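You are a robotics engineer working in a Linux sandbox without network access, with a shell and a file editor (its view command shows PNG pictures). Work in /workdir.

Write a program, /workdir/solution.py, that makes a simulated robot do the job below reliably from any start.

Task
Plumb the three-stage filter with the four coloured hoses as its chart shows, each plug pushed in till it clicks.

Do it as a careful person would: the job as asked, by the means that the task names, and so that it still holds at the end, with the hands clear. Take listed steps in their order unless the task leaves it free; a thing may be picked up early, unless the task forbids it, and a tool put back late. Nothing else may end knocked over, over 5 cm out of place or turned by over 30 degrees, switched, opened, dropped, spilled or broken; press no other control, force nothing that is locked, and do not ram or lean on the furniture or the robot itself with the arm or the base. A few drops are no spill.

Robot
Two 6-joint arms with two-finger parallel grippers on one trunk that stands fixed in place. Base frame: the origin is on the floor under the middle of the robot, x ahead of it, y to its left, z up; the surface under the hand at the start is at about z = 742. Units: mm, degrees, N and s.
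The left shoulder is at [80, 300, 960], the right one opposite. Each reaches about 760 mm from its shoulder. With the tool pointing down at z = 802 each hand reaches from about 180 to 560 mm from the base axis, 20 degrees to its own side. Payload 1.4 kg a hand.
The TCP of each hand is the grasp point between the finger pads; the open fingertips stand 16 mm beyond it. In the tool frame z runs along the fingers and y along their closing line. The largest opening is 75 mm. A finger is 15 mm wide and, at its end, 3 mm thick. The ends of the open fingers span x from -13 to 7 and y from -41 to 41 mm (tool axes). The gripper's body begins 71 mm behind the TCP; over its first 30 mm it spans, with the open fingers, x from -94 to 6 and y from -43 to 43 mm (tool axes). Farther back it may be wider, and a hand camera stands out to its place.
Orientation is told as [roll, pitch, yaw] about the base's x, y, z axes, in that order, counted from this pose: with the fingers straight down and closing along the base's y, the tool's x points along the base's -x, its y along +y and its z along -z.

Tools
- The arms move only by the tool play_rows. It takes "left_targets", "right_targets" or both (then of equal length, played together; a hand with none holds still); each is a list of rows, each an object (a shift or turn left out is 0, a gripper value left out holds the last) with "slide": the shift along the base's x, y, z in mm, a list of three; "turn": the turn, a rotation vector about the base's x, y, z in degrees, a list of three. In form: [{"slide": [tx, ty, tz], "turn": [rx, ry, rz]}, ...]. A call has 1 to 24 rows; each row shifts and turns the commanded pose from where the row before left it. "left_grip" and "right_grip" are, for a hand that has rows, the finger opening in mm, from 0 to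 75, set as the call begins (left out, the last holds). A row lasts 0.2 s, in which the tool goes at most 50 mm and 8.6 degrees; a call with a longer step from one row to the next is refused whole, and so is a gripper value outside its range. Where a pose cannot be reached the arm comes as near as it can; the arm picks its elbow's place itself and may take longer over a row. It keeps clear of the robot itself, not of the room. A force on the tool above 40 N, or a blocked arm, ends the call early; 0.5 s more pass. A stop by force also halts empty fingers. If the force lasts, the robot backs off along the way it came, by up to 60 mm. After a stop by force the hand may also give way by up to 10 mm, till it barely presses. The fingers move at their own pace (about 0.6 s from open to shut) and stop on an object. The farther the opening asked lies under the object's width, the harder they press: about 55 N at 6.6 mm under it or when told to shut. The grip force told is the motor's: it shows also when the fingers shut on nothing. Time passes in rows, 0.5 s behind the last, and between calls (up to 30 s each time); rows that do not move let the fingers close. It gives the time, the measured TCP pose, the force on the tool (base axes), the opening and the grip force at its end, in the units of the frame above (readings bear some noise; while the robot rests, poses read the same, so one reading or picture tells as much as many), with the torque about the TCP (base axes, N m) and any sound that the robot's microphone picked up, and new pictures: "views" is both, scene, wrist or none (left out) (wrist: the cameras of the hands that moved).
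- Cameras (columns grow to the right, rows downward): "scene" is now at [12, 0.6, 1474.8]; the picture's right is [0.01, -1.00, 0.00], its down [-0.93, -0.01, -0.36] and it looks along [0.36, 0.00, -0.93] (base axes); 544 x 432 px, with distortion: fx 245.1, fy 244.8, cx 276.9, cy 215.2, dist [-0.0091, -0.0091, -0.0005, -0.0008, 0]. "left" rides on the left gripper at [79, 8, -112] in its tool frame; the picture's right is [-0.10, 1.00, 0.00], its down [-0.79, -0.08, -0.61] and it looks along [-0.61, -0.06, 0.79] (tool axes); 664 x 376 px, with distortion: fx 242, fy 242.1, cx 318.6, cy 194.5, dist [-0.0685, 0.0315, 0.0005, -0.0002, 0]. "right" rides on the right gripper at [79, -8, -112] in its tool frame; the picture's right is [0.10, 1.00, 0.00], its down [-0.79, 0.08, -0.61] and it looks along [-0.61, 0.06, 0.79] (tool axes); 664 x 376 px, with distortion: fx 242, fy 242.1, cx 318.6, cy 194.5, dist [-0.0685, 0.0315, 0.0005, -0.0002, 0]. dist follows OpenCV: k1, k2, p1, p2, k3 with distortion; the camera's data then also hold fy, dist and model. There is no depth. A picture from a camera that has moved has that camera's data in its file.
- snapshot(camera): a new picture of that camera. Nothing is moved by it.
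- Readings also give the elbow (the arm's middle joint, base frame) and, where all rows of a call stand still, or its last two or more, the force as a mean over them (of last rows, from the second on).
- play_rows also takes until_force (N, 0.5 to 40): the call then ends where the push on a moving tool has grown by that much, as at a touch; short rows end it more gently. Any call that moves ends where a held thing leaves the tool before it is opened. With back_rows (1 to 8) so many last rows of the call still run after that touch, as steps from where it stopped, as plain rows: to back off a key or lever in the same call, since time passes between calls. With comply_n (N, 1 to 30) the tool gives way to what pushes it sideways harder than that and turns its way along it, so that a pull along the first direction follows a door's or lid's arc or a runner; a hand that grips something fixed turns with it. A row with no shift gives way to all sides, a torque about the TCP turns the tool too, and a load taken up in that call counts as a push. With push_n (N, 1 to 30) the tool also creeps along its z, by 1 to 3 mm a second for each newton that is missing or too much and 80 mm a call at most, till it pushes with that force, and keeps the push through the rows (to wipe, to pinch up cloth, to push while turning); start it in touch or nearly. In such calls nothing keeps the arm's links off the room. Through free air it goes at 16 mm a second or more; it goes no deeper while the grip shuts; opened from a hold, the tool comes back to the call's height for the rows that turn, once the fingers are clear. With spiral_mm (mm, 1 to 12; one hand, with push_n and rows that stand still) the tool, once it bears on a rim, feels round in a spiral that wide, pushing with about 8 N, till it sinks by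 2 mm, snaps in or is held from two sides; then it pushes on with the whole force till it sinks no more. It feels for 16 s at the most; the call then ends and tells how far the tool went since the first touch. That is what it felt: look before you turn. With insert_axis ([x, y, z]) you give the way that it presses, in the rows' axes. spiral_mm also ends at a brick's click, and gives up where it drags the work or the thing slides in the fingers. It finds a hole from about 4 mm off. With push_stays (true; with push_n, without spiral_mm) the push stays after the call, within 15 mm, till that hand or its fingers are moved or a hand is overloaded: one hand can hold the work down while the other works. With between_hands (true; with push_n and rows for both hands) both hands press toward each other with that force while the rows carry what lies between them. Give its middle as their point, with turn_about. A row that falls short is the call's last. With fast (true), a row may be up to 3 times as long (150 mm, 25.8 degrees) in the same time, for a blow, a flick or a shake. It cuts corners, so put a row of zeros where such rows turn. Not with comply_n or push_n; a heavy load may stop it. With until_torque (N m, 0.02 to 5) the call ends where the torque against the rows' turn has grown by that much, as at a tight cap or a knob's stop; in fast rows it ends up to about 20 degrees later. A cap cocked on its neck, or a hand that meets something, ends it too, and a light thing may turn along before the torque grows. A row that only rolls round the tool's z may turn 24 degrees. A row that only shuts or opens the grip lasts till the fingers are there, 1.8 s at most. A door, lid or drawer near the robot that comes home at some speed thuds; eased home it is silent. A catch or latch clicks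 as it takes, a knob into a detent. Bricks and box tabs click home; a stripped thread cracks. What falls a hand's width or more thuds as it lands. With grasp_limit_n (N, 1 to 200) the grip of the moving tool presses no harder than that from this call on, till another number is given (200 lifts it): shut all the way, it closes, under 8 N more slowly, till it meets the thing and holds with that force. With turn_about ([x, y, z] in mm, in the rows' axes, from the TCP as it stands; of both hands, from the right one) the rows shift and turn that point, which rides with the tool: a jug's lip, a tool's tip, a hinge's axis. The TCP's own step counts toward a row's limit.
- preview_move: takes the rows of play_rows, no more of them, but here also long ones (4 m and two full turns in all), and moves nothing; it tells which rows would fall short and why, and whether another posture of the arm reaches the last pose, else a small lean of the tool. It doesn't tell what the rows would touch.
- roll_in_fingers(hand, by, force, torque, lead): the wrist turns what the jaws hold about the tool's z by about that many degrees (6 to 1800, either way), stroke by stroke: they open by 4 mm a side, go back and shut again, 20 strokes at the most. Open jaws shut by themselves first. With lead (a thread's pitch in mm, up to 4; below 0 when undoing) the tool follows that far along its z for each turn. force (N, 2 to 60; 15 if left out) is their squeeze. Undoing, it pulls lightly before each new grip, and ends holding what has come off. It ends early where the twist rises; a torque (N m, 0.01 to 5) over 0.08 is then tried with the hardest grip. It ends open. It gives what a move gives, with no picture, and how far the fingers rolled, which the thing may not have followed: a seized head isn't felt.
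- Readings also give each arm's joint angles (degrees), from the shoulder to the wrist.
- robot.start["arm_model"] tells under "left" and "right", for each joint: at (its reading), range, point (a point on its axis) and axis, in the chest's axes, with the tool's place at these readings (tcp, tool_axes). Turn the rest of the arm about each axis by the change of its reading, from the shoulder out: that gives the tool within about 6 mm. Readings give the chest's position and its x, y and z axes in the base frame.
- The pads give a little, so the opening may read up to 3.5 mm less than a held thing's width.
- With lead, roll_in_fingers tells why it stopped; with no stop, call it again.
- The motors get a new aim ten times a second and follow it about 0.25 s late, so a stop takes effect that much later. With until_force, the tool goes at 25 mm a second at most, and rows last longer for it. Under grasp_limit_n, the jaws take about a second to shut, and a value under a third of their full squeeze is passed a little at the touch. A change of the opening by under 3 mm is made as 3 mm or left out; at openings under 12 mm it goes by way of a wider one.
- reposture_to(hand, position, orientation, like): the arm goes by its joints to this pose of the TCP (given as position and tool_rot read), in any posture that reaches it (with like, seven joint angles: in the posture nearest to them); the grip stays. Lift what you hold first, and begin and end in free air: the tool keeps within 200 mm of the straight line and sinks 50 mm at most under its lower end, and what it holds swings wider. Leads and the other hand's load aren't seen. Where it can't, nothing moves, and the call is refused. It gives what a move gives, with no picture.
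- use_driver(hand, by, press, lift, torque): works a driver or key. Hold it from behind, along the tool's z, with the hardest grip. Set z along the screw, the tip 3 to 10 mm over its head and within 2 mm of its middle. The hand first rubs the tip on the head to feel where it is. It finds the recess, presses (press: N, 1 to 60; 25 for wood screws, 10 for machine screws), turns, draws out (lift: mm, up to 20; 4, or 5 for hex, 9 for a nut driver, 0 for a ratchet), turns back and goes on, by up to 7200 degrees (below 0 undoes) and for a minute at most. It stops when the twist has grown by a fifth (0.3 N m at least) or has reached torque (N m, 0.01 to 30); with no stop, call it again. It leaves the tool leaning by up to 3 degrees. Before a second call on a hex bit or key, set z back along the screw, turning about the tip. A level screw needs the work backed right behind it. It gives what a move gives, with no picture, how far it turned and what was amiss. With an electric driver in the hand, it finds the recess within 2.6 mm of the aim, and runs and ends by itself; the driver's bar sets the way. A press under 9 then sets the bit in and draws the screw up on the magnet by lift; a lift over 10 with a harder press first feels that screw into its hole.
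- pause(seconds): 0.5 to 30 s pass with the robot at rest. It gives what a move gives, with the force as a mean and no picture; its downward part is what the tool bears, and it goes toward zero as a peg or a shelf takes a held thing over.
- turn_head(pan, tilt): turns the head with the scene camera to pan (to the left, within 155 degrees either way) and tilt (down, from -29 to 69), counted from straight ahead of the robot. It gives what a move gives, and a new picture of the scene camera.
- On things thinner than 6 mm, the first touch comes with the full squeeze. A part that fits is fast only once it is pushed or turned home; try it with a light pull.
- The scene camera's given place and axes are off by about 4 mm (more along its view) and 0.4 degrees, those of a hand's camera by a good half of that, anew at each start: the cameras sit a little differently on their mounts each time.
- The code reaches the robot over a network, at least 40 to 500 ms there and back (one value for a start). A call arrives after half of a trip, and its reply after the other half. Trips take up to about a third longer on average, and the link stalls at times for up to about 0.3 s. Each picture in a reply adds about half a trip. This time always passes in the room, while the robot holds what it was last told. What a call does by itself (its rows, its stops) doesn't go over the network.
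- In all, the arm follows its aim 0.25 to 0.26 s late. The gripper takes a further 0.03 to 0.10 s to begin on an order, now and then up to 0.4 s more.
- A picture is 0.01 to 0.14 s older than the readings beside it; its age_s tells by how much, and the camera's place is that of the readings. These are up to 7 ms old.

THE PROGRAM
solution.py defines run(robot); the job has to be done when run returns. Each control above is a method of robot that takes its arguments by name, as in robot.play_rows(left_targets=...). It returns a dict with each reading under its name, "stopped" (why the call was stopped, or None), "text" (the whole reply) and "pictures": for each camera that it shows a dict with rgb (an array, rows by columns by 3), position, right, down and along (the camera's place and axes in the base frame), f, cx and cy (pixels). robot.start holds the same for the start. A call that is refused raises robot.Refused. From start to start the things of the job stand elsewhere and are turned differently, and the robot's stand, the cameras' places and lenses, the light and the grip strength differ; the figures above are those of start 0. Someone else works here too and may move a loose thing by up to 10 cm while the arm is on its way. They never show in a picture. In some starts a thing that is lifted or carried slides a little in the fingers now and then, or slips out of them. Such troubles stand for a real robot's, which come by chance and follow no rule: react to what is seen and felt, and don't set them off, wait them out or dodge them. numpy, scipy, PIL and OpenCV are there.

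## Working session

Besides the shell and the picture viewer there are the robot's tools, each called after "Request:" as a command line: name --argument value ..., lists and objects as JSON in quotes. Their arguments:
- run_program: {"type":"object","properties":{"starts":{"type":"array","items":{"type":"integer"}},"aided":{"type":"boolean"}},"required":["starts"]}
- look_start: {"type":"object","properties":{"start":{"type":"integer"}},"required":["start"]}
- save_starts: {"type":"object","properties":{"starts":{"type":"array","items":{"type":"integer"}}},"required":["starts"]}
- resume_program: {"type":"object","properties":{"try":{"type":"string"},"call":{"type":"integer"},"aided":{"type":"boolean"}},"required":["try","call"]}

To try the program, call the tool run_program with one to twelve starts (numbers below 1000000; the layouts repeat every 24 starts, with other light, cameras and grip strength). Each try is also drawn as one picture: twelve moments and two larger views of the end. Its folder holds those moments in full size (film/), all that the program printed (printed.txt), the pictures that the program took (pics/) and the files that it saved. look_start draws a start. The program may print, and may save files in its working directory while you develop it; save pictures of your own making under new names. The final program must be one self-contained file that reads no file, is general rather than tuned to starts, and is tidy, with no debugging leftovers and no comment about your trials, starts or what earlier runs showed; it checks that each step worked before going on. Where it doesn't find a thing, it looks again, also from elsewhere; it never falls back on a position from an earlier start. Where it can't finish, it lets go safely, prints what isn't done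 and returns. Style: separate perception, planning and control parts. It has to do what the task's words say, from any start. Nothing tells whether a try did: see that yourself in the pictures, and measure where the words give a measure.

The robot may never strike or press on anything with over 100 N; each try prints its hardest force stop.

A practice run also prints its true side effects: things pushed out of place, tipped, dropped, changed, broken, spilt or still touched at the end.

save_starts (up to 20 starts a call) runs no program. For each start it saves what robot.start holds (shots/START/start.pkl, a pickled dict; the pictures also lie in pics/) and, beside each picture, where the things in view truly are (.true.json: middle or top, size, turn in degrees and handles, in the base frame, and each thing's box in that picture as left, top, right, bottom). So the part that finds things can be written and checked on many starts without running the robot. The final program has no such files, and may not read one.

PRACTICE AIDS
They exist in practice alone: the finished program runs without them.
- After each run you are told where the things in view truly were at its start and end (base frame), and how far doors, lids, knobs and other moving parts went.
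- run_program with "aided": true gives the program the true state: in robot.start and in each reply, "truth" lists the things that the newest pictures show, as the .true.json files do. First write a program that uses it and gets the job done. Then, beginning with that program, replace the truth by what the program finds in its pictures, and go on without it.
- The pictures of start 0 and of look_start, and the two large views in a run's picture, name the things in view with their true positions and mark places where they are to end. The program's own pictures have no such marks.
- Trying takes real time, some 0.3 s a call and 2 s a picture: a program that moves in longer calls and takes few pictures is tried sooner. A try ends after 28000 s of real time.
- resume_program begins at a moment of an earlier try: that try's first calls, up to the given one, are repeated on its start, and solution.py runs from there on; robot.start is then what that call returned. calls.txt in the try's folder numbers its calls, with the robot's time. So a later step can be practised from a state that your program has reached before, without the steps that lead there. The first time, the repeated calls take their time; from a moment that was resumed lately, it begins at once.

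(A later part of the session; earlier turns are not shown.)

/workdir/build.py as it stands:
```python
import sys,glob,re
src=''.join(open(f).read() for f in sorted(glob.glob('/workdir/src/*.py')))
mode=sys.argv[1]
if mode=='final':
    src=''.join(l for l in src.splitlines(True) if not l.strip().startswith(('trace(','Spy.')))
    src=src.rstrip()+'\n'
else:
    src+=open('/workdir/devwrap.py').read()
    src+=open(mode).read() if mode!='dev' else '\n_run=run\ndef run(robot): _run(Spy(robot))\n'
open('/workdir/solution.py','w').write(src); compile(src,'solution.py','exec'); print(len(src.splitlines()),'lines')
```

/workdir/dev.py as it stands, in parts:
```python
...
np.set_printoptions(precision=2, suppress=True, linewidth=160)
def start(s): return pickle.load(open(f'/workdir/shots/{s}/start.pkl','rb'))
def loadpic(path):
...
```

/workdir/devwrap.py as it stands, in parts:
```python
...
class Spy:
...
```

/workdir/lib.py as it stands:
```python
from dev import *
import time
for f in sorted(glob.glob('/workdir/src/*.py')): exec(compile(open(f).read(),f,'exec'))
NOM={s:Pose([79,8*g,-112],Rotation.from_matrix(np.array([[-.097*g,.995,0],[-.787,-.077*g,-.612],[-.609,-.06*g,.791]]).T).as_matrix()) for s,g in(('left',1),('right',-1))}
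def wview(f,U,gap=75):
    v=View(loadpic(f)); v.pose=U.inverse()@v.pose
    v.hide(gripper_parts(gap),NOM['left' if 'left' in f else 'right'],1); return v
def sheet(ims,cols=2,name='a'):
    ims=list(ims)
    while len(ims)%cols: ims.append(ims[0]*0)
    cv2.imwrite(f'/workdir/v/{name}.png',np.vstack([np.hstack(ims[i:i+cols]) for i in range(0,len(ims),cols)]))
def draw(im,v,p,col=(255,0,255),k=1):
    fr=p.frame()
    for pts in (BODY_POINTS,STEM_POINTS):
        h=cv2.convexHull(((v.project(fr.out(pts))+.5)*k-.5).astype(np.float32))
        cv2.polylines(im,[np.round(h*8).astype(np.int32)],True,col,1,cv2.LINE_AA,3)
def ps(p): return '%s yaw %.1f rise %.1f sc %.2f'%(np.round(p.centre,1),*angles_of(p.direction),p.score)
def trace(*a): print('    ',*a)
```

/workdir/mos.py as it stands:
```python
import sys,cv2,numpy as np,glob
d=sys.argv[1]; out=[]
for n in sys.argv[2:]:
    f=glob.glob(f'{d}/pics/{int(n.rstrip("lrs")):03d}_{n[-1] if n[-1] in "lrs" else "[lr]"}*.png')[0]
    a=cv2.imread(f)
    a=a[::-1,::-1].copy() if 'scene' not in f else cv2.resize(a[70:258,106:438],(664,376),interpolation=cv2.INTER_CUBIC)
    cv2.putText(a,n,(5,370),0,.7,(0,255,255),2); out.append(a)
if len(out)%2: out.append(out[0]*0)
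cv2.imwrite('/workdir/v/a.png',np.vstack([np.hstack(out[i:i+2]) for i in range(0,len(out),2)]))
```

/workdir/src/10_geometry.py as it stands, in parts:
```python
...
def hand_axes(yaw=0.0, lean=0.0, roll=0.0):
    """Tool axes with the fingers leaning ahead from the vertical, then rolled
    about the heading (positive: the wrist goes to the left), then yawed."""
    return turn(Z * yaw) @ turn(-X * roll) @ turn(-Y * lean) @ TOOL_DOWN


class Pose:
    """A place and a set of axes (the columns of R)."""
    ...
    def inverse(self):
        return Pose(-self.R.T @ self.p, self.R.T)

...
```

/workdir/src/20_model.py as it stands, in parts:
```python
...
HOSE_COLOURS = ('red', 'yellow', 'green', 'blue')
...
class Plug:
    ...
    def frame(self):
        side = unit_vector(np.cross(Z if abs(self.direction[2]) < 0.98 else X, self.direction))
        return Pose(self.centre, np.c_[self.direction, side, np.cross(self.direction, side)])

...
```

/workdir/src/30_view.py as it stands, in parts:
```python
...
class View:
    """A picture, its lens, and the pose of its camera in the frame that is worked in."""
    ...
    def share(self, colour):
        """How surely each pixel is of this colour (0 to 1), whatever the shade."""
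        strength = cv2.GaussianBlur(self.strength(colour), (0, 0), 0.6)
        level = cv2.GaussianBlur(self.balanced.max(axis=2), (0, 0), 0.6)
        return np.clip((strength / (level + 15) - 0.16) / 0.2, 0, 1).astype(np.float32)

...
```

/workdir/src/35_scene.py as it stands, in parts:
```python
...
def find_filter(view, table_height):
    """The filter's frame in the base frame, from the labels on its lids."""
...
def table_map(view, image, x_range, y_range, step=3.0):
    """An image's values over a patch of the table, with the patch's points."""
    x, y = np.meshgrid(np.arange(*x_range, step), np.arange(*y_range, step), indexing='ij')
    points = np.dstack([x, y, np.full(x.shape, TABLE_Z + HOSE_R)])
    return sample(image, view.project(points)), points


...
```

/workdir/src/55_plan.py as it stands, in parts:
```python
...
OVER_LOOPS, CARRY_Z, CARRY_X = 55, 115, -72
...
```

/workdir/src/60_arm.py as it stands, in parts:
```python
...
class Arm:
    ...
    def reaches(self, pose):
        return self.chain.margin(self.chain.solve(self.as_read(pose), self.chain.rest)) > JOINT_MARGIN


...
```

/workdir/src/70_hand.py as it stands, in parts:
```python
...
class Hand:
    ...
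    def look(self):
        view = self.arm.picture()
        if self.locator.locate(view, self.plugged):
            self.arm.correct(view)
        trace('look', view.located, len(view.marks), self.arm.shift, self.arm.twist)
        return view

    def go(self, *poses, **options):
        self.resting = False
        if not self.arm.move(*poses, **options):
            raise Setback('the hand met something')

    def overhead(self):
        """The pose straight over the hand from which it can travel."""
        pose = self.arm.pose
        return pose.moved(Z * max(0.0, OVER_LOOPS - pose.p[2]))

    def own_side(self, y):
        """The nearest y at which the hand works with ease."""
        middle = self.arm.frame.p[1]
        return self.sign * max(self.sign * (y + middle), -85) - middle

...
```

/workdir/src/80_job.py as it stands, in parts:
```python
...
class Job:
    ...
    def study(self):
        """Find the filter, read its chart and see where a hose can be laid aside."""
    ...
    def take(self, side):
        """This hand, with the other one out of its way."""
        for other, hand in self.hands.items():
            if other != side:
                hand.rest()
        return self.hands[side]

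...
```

View /workdir/runs/014_start9/film.png

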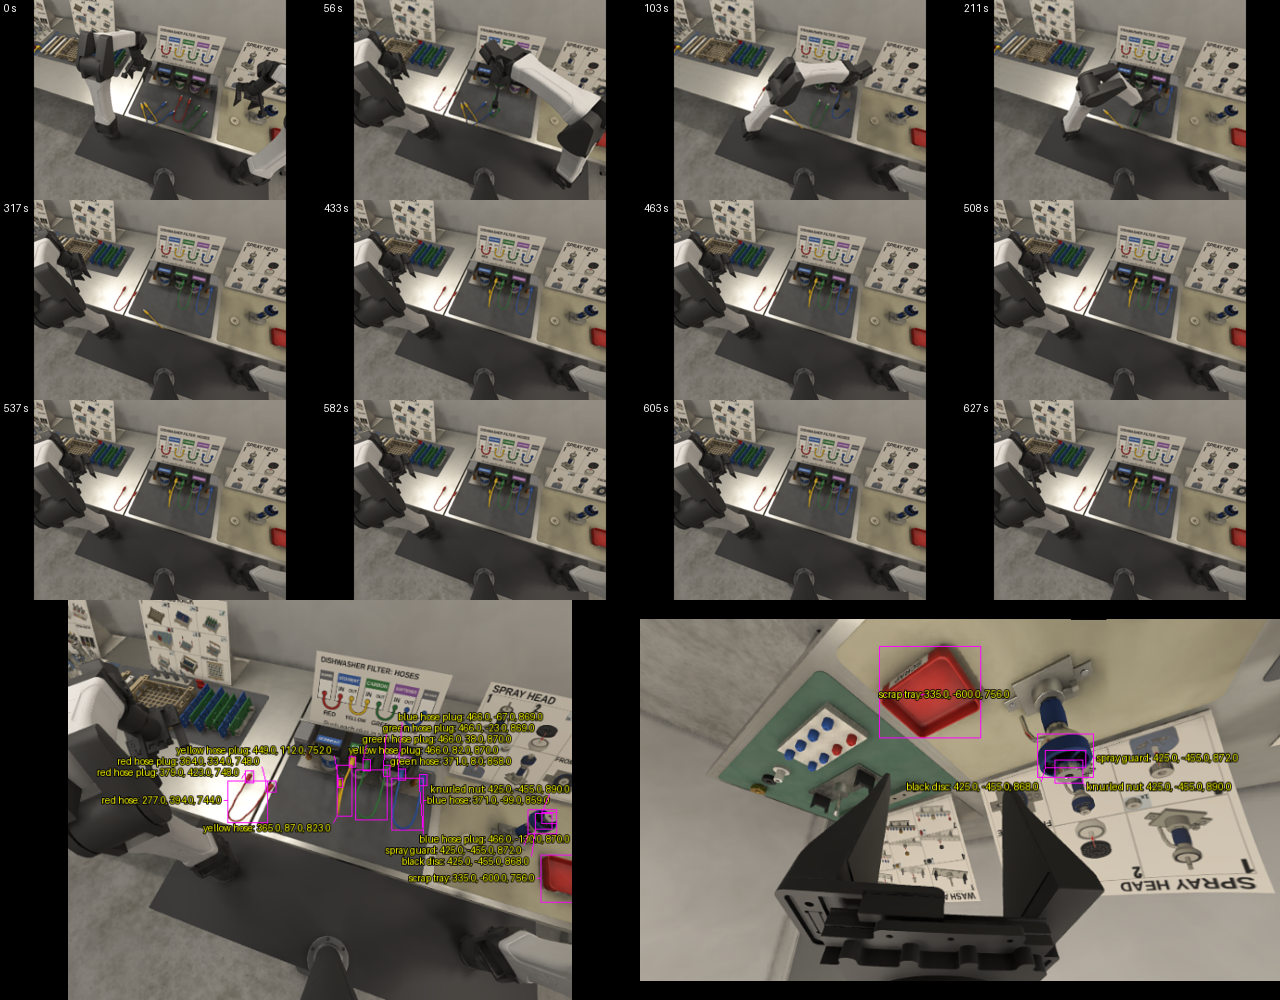

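```bash
cd /workdir; sed -n 375,480p runs/014_start9/printed.txt | cut -c1-200 | grep -v "look True"; ls runs/014_start9/pics | grep png | sed -n 60,100p | tr '\n' ' '
```

```text
    survey [260.1 209.  749.3] yaw 64.8 rise -0.0 sc 1.07
210 323.2 l 4 [223.4, 249.0, 931.7] [-0.7, -16.5, -8.9] F [0.9, -0.7, 1.5] gap 75.0 0.1   orce: 0.0
right_joint angles: [-47.2, -9.3, 0.0, 112.9, 50.9, 88.3, -2.2]
right_elbow: [45.0, -283.0, 1221.3]
left joints allow a turn about the tool's z of: [0.0, -110.0]
chest position: [-0.1, -0.0, 959.9]
chest axes: [[1.0, 0.0, 0.0], [0.0, 1.0, 0.0], [0.0, 0.0, 1.0]]
head pan, tilt: [17.8, 62.9]
211 None snapshot left [([257.0, 215.0, 751.0], -134.0, 95)] 
    survey [261.2 210.4 749.3] yaw 63.9 rise -0.0 sc 1.05
212 325.0 l 5 [221.3, 129.8, 928.2] [-1.2, -18.8, 19.3] F [-1.0, 2.9, -2.3] gap 75.0 0.0   
213 None snapshot left [([257.0, 215.0, 751.0], -134.0, 95)] 
    survey [259.4 207.6 749.6] yaw 65.7 rise 0.0 sc 1.07
    room (np.float64(35.0), np.float64(35.0))
    grasp 2.1 right [-217.6  155.1 -118.6] yaw 68.0 rise 6.8 sc 1.08 Grasp(lean=42, roll=0, left=19.0, right=19.0)
214 328.6 l 13 [256.5, 514.3, 984.0] [-1.9, -25.0, 40.0] F [-2.2, -3.0, -2.3] gap 75.0 0.1   
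215 333.3 r 19 [233.1, 84.7, 929.7] [0.2, -18.4, -4.3] F [-2.2, -7.9, -2.9] gap 75.0 0.1   
216 None snapshot right [([257.0, 215.0, 751.0], -134.0, 95)] 
    survey [259.4 207.6 749.4] yaw 65.7 rise -0.0 sc 1.02
217 336.8 r 11 [252.3, 202.4, 933.9] [-1.5, -49.3, 66.3] F [0.2, 0.6, 2.2] gap 38.1 0.2   
218 338.4 r 5 [255.5, 199.2, 816.9] [-1.5, -48.6, 66.0] F [-0.1, -0.3, 1.1] gap 38.1 0.1   
219 339.8 r 4 [253.0, 200.3, 793.4] [-0.5, -48.6, 65.6] F [-1.2, -1.9, 1.9] gap 38.1 0.2   
220 None snapshot right [([257.0, 215.0, 751.0], -134.0, 95)] 
    hover [259.7 211.7 749.7] yaw 67.4 rise 2.6 sc 0.68 [259.6 211.4 749.7] yaw 67.4 rise 2.9 sc 1.00
    both [258.8 208.4 750.7] yaw 67.5 rise 1.7 sc 0.88
    off [ 2.1 -2.3 28.8] 3.02
221 342.9 r 11 [251.8, 203.6, 764.4] [2.4, -44.3, 61.9] F [-1.3, 0.8, 0.4] gap 38.1 0.0   
    down [ 0.9  1.  -0.2] 2.28
222 343.6 r 1 [252.9, 203.0, 764.5] [2.4, -44.2, 61.9] F [0.4, 1.1, 0.2] gap 38.1 0.2   
223 344.6 r 1 [252.8, 202.6, 764.1] [2.2, -44.1, 62.3] F [-0.2, -0.5, 0.7] gap 14.4 57.2   
224 346.0 r 4 [251.7, 198.0, 801.5] [2.0, -43.0, 62.5] F [-0.1, -0.4, 0.2] gap 14.4 57.3   
225 None snapshot right [([258.0, 210.0, 788.0], -131.0, 94)] 
    held [-24.3   0.1  33.1] [-75.4   0.3  65.6] -0.2 [259.5 201.7 787.2] yaw 68.0 rise 1.9 sc 0.82 tip [-209.   169.1  -81.6]
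226 349.5 r 14 [365.6, 120.2, 1007.4] [0.8, -40.5, -4.1] F [-1.2, -5.1, -1.7] gap 14.4 57.2   
227 351.9 r 9 [365.0, 120.9, 892.7] [0.9, -40.1, -4.4] F [-2.0, -6.2, -0.6] gap 14.4 57.1   
228 353.3 r 4 [404.7, 90.6, 887.3] [0.5, -39.3, -4.2] F [1.8, 3.3, 0.4] gap 14.4 56.7   
229 None snapshot right [([417.0, 88.0, 872.0], 70.0, 89), ([400.0, 117.0, 752.0], 3.0, 72)] 
    held [-25.2  -0.   32.5] [-77.8  -0.   62.8] 0.17 [419.7  83.1 872.2] yaw -0.3 rise -0.4 sc 0.90 tip [-35.8  28.1   2.6]
230 355.9 r 9 [434.8, 84.1, 902.7] [2.2, -40.3, -4.7] F [-2.3, -3.6, 0.4] gap 14.4 56.6   
231 357.5 r 5 [434.7, 84.7, 894.5] [1.5, -39.6, -4.1] F [1.6, 3.6, 0.4] gap 14.4 56.9   
232 None snapshot right [([447.0, 84.0, 880.0], 76.0, 90), ([427.0, 114.0, 752.0], 5.0, 70)] 
    held [-25.4   0.   32.4] [-78.8   0.   61.5] 0.03 [449.6  78.6 880.1] yaw 0.6 rise 1.0 sc 0.93 tip [-6.  23.7 11. ]
233 360.3 r 10 [441.1, 82.5, 894.5] [0.0, -39.2, -2.8] F [-7.7, -4.6, -1.0] gap 14.4 57.0   
234 None snapshot right [([452.0, 82.0, 880.0], 71.0, 89), ([430.0, 113.0, 753.0], 4.0, 69)] 
    held [-25.5   0.   32.3] [-79.1   0.1  61.2] 0.03 [454.8  76.7 879.9] yaw 1.2 rise 0.7 sc 0.88 tip [-0.7 22.1 10.7]
    touch [-0.7 22.1 10.7] [-0.4  0.   0.6]
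235 361.7 r 3 [432.8, 81.1, 888.7] [0.4, -38.8, -3.2] F [-2.0, -3.2, 0.2] gap 14.4 57.0   
236 363.2 r 5 [435.7, 86.7, 891.0] [2.2, -39.2, -5.1] F [3.1, 4.3, -0.3] gap 14.4 57.1   
237 364.8 r 5 [436.9, 82.6, 883.7] [1.1, -38.5, -4.2] F [-3.2, -3.3, -0.5] gap 14.4 57.2   
238 None snapshot right [([450.0, 81.0, 869.0], 49.0, 89), ([432.0, 113.0, 752.0], -3.0, 72)] 
    held [-25.6   0.1  33.1] [-78.    0.2  62.6] 0.04 [452.7  76.2 869.5] yaw 0.3 rise -0.8 sc 0.88 tip [-2.9 21.2 -0.3]
239 367.6 r 10 [443.5, 82.7, 884.6] [0.8, -38.6, -3.5] F [-3.4, 0.2, 1.3] gap 14.4 57.1   
240 369.4 r 6 [451.1, 81.8, 884.5] [1.2, -39.3, -4.6] F [-12.1, -1.7, 0.6] gap 14.4 57.0   
241 None snapshot right [([461.0, 82.0, 870.0], 69.0, 89), ([442.0, 112.0, 752.0], 0.0, 72)] 
    held [-26.1   0.   32.7] [-79.4   0.1  60.8] 0.06 [464.   77.2 870.2] yaw 0.5 rise 0.9 sc 0.93 tip [ 8.4 22.2  1.1]
242 373.2 r 15 [452.2, 82.3, 884.8] [0.5, -38.9, -3.8] F [-6.1, 1.6, 1.6] gap 14.4 56.7   
    press 17 15.39 
243 377.4 r 18 [456.2, 82.3, 884.6] [0.9, -39.2, -4.3] F [-6.9, 1.5, -0.2] gap 14.4 56.9  snap 
    press 22 19.5 snap
244 None snapshot right [([466.0, 82.0, 870.0], 83.0, 90), ([449.0, 112.0, 752.0], 0.0, 72)] 
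    held [-26.3   0.   32.6] [-80.    0.   60.1] -0.03 [469.9  77.2 870. ] yaw 0.3 rise 1.4 sc 0.90 tip [14.3 22.1  1.1]
245 379.0 r 4 [453.8, 83.4, 884.0] [0.7, -38.9, -3.8] F [-2.8, -1.9, -0.2] gap 14.4 57.2   
246 380.0 r 1 [453.7, 83.4, 884.0] [0.7, -38.8, -3.8] F [-1.4, -1.6, 0.0] gap 32.3 0.1   
247 381.2 r 3 [449.0, 81.8, 915.7] [-0.1, -38.2, -3.2] F [5.2, 6.5, 0.4] gap 32.3 0.0   
    INSERTED 3 True
248 382.8 r 5 [335.2, 90.3, 932.2] [1.5, -19.2, -4.5] F [6.0, 8.0, 1.9] gap 75.0 0.2   
249 None snapshot right [([466.0, 82.0, 870.0], 82.0, 90), ([449.0, 112.0, 752.0], 0.0, 72)] 
    survey [450.3 106.7 753.8] yaw 16.3 rise -24.6 sc 0.54
    room (np.float64(35.0), np.float64(15.0))
Trying again: the second yellow plug lies where it cannot be grasped.
250 387.8 r 19 [259.1, -509.7, 986.6] [0.1, -25.1, -43.5] F [-2.2, 4.8, -3.9] gap 75.0 0.3   
251 None snapshot scene [([466.0, 82.0, 870.0], 82.0, 90), ([449.0, 112.0, 752.0], 0.0, 72)] 
    places {'yellow': [-51.0, 42.0]}
252 391.3 l 14 [323.6, 100.5, 930.2] [-1.9, -19.3, 0.9] F [-4.0, 2.8, -1.7] gap 75.0 0.0   
253 None snapshot left [([466.0, 82.0, 870.0], 82.0, 90), ([449.0, 112.0, 752.0], 0.0, 72)] 
    survey [450.9 106.7 753.3] yaw 15.0 rise -23.2 sc 0.70
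    room (np.float64(35.0), np.float64(35.0))
Trying again: the second yellow plug lies where it cannot be grasped.
254 395.2 l 14 [258.5, 513.5, 981.8] [-2.0, -25.2, 40.5] F [-2.4, -2.6, -2.7] gap 75.0 0.1   
255 None snapshot scene [([466.0, 82.0, 870.0], 82.0, 90), ([449.0, 112.0, 752.0], 0.0, 72)] 
    places {'yellow': [-51.0, 42.0]}
256 398.7 l 14 [323.5, 99.2, 929.5] [-2.2, -19.3, 1.0] F [-2.3, 3.0, -3.1] gap 75.0 0.0   
257 None snapshot left [([466.0, 82.0, 870.0], 82.0, 90), ([449.0, 112.0, 752.0], 0.0, 72)] 
    survey [450.8 107.  753.8] yaw 13.9 rise -24.9 sc 0.67
    room (np.float64(35.0), np.float64(35.0))
Trying again: the second yellow plug lies where it cannot be grasped.
258 402.7 l 14 [257.0, 514.3, 983.5] [-1.6, -25.0, 40.3] F [-1.6, -2.8, -2.9] gap 75.0 0.1   
259 None snapshot scene [([466.0, 82.0, 870.0], 82.0, 90), ([449.0, 112.0, 752.0], 0.0, 72)] 
    places {'yellow': [-51.0, 42.0]}
260 406.3 l 14 [324.6, 98.1, 928.4] [-2.0, -19.5, 1.1] F [-4.3, 3.5, -2.0] gap 75.0 0.0   
261 None snapshot left [([466.0, 82.0, 870.0], 82.0, 90), ([449.0, 112.0, 752.0], 0.0, 72)] 
239_scene.png 241_left.png 243_left.png 245_left.png 247_left.png 250_right.png 255_right.png 260_right.png 264_right.png 268_right.png 270_right.png 274_right.png 277_right.png 281_right.png 286_right.png 288_scene.png 290_left.png 292_scene.png 294_left.png 296_scene.png 298_left.png 300_scene.png 302_left.png 304_scene.png 306_left.png 308_scene.png 310_left.png 312_scene.png 314_left.png 316_scene.png 318_left.png 320_scene.png 322_left.png 324_scene.png 326_left.png 328_scene.png 330_left.png 332_scene.png 334_left.png 336_scene.png 338_left.png 
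```

```bash
cd /workdir; python mos.py runs/014_start9 239s 241 245 260 264 290; ls runs/014_start9/pics | grep png | sed -n 1,30p | tr '\n' ' '
```

```text
000_left.png 000_right.png 000_scene.png 004_scene.png 005_scene.png 007_left.png 012_left.png 018_left.png 023_left.png 030_scene.png 032_right.png 037_right.png 043_right.png 047_right.png 054_scene.png 056_right.png 060_left.png 065_left.png 071_left.png 076_left.png 080_left.png 082_left.png 090_left.png 094_left.png 098_left.png 102_left.png 107_left.png 111_right.png 116_right.png 118_right.png 
```

View /workdir/v/a.png

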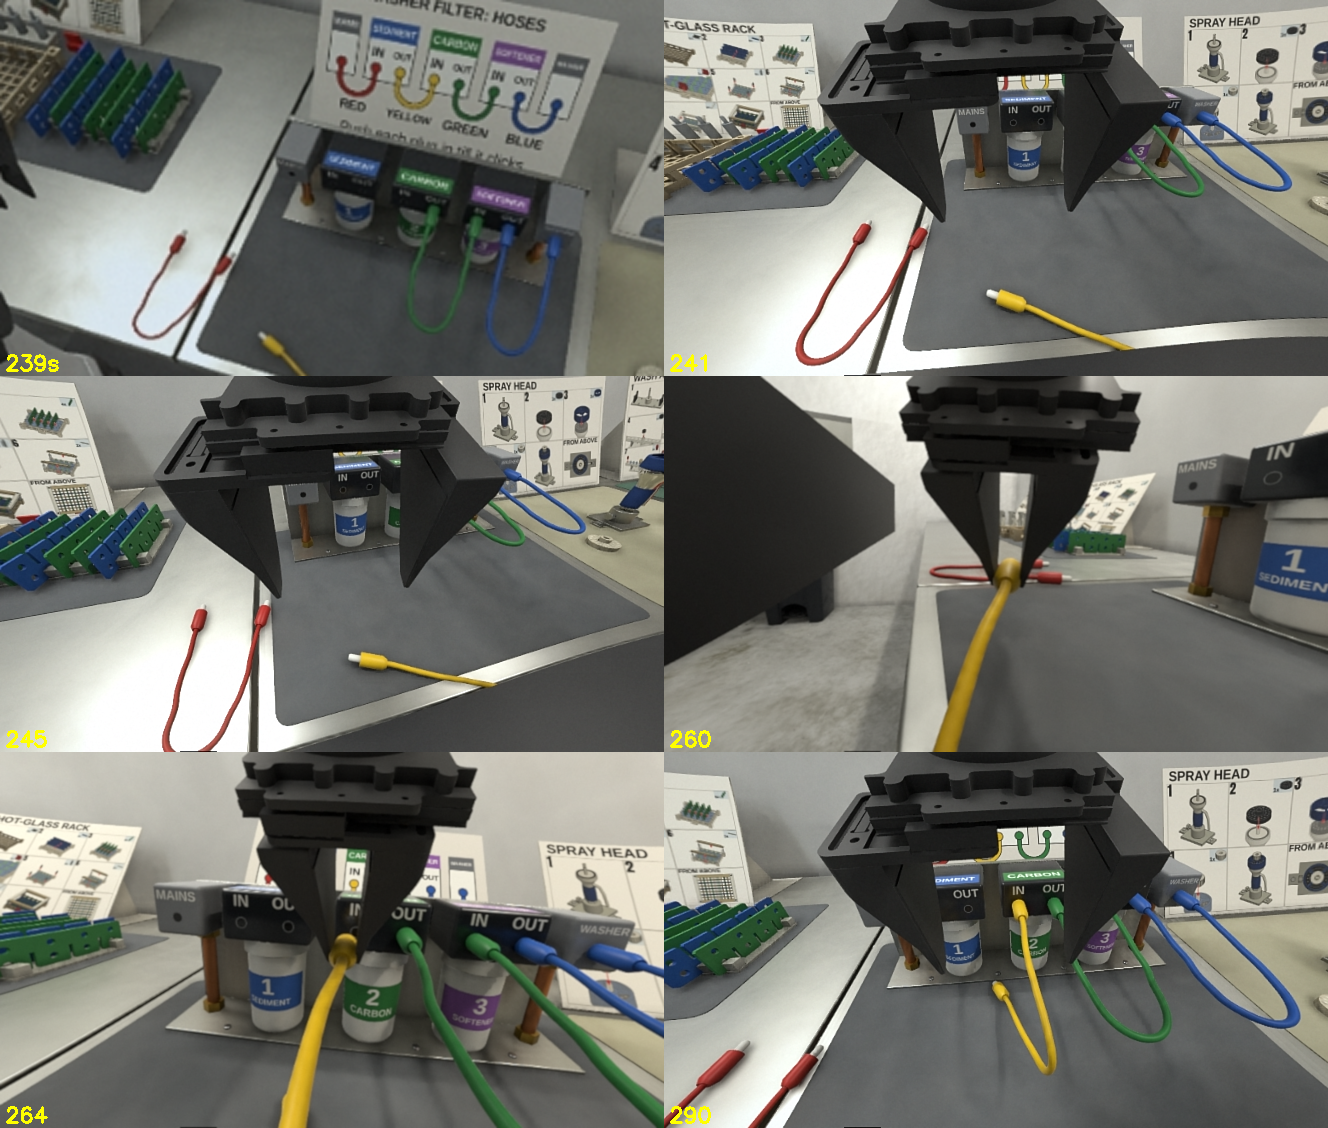

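```bash
cd /workdir; python - <<'E'
import cv2,numpy as np
d='runs/014_start9/pics/'
a=cv2.imread(d+'054_scene.png'); a=cv2.resize(a[150:330,130:450],(664,376),interpolation=cv2.INTER_CUBIC)
ims=[a]+[cv2.imread(d+f)[::-1,::-1] for f in ('056_right.png','060_left.png','065_left.png','071_left.png','076_left.png')]
cv2.imwrite('v/a.png',np.vstack([np.hstack(ims[i:i+2]) for i in (0,2,4)]))
E
```

```text
(no output)
```

View /workdir/v/a.png

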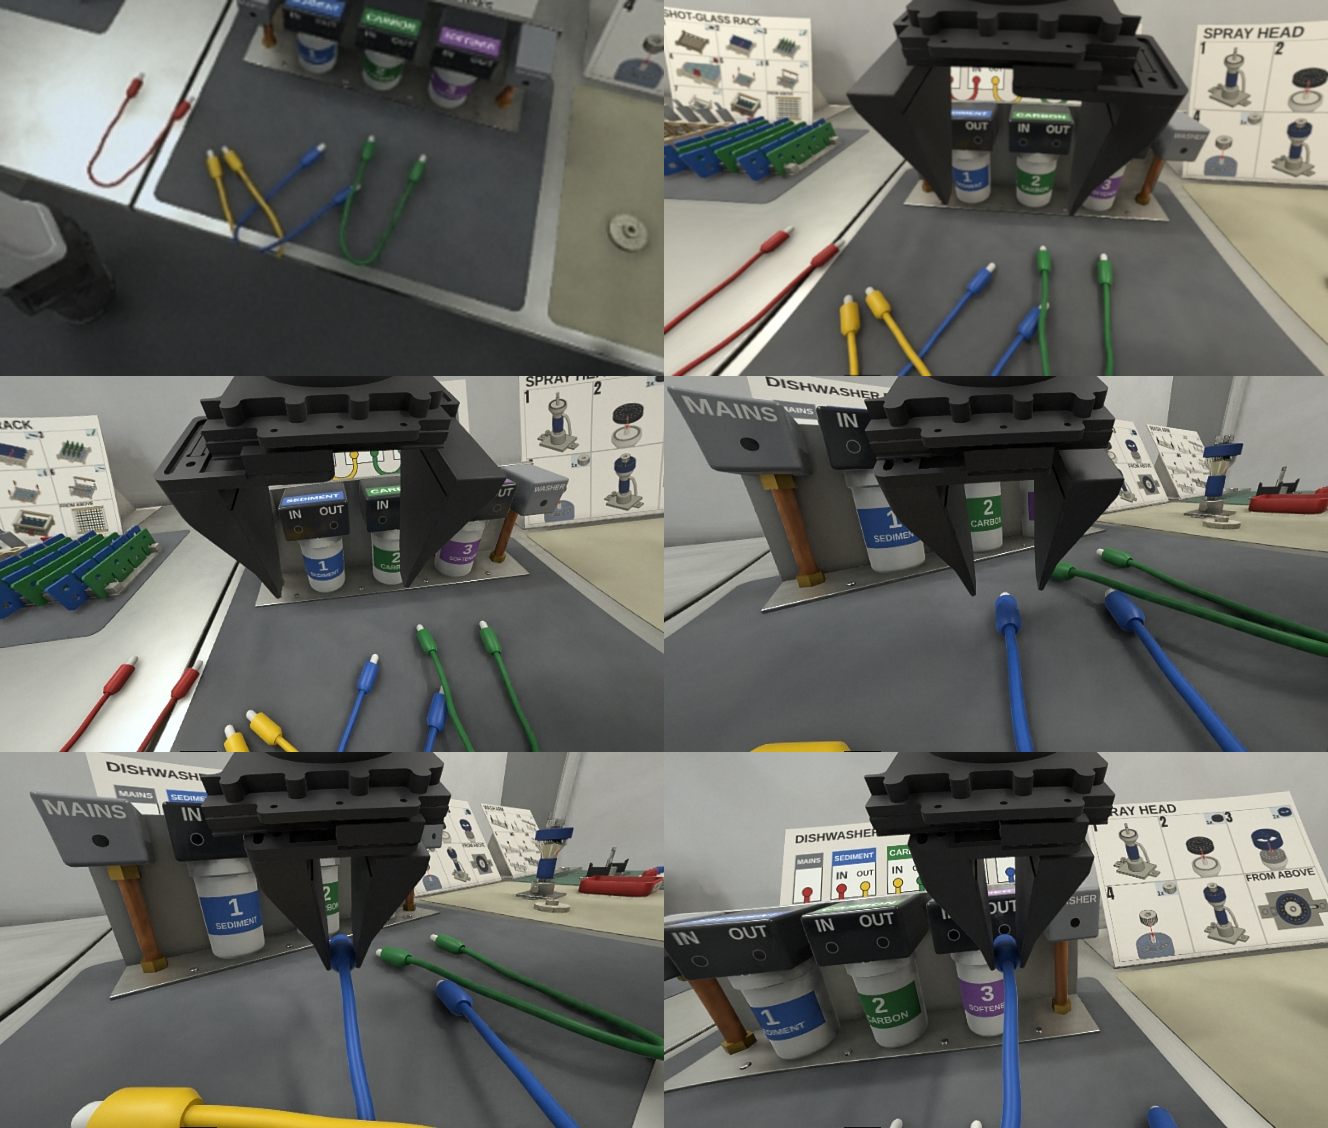

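```bash
cd /workdir; cat dev.py | head -30; cat > t21.py <<'E'
from lib import *
import pickle
ims=[]
for s in range(20):
    st=pickle.load(open(f'shots/{s}/start.pkl','rb'))
    v=View(st['pictures']['scene']); U=find_filter(v,742); v.pose=U.inverse()@v.pose
    patch=(-345,-5),(-330,330)
    rgb,pts=table_map(v,v.rgb,*patch,step=2)
    im=np.ascontiguousarray(rgb[::-1,::-1,::-1]); m=im*0
    for c,col in zip(HOSE_COLOURS,((0,0,255),(0,255,255),(0,255,0),(255,80,0))):
        sh,_=table_map(v,v.share(c),*patch,step=2)
        m[sh[::-1,::-1]>0.3]=col
    cv2.putText(im,str(s),(3,14),0,.5,(255,255,255),1)
    ims+= [im,m]
sheet(ims,4)
E
python t21.py
```

```text
import pickle, json, glob, cv2, numpy as np
from scipy.spatial.transform import Rotation as Rot
np.set_printoptions(precision=2, suppress=True, linewidth=160)
def start(s): return pickle.load(open(f'/workdir/shots/{s}/start.pkl','rb'))
def loadpic(path):
    p=json.load(open(path.replace('.png','.json')))
    p={k:(np.array(v) if isinstance(v,list) else v) for k,v in p.items()}
    p['rgb']=cv2.imread(path)[:,:,::-1].copy()
    return p
def K(p): return np.array([[p['f'],0,p['cx']],[0,p['fy'],p['cy']],[0,0,1.]])
def Rc(p): return np.array([p['right'],p['down'],p['along']]).T
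def ray(p,uv):
    n=cv2.undistortPoints(np.array(uv,float).reshape(-1,1,2),K(p),np.array(p['dist'])).reshape(-1,2)
    d=np.c_[n,np.ones(len(n))]@Rc(p).T
    return d/np.linalg.norm(d,axis=1)[:,None]
def onz(p,uv,z):
    d=ray(p,uv); return p['position']+d*((z-p['position'][2])/d[:,2])[:,None]
def proj(p,X):
    Xc=(np.array(X,float).reshape(-1,3)-p['position'])@Rc(p)
    return cv2.projectPoints(Xc,np.zeros(3),np.zeros(3),K(p),np.array(p['dist']))[0].reshape(-1,2)
```

View /workdir/v/a.png

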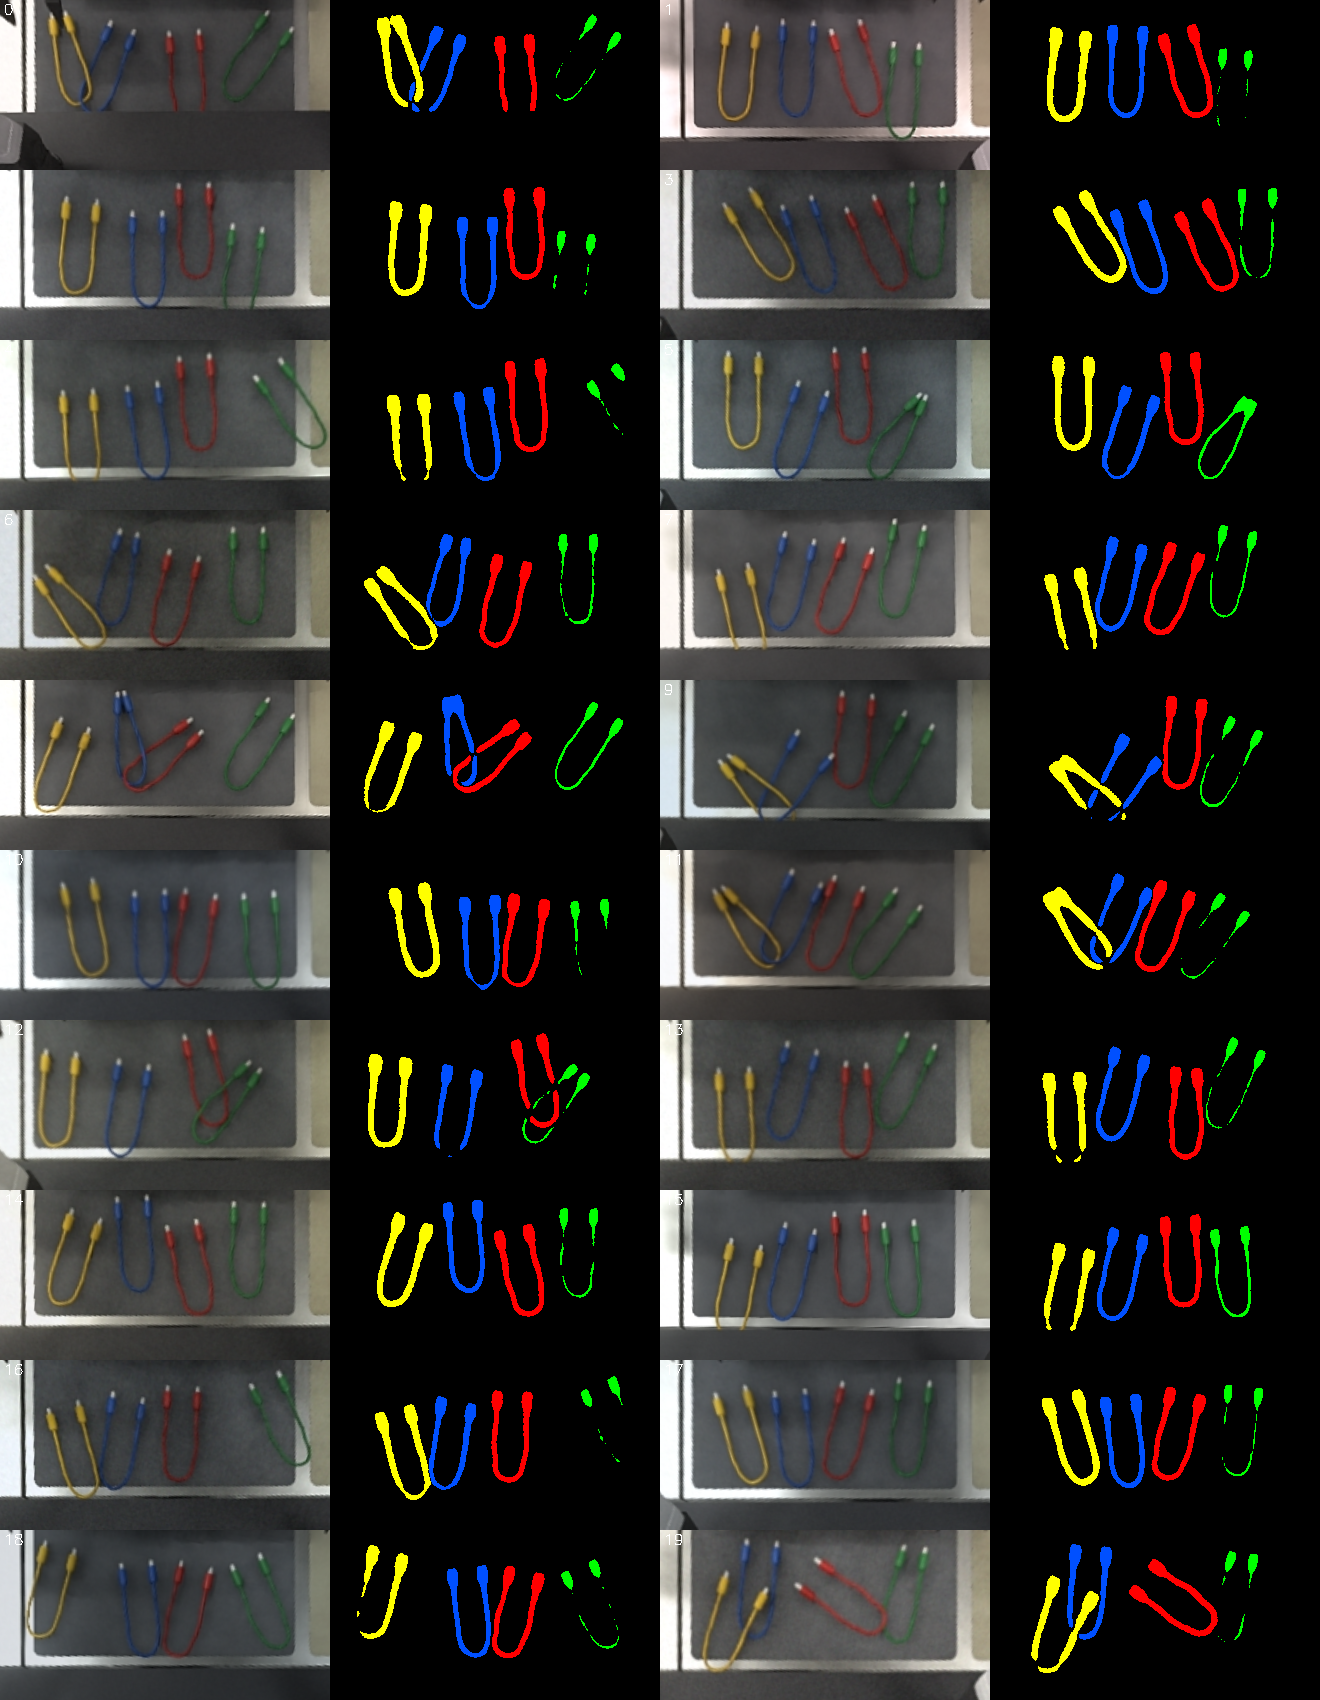

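```bash
cd /workdir; cat > e6.py <<'E'
def run(robot):
    robot=Spy(robot); job=Job(robot); job.study()
    for side,y in (('left',130),('left',20),('right',-130),('right',-20)):
        hand=job.take(side)
        pose=Pose((270-job.frame.p[0],hand.own_side(y),OVER_LOOPS-25),hand_axes(0,-5))
        print(hand.arm.reaches(pose))
        hand.go(hand.overhead(),pose,grip=75)
        hand.look()
E
python build.py e6.py
```

```text
1610 lines
```

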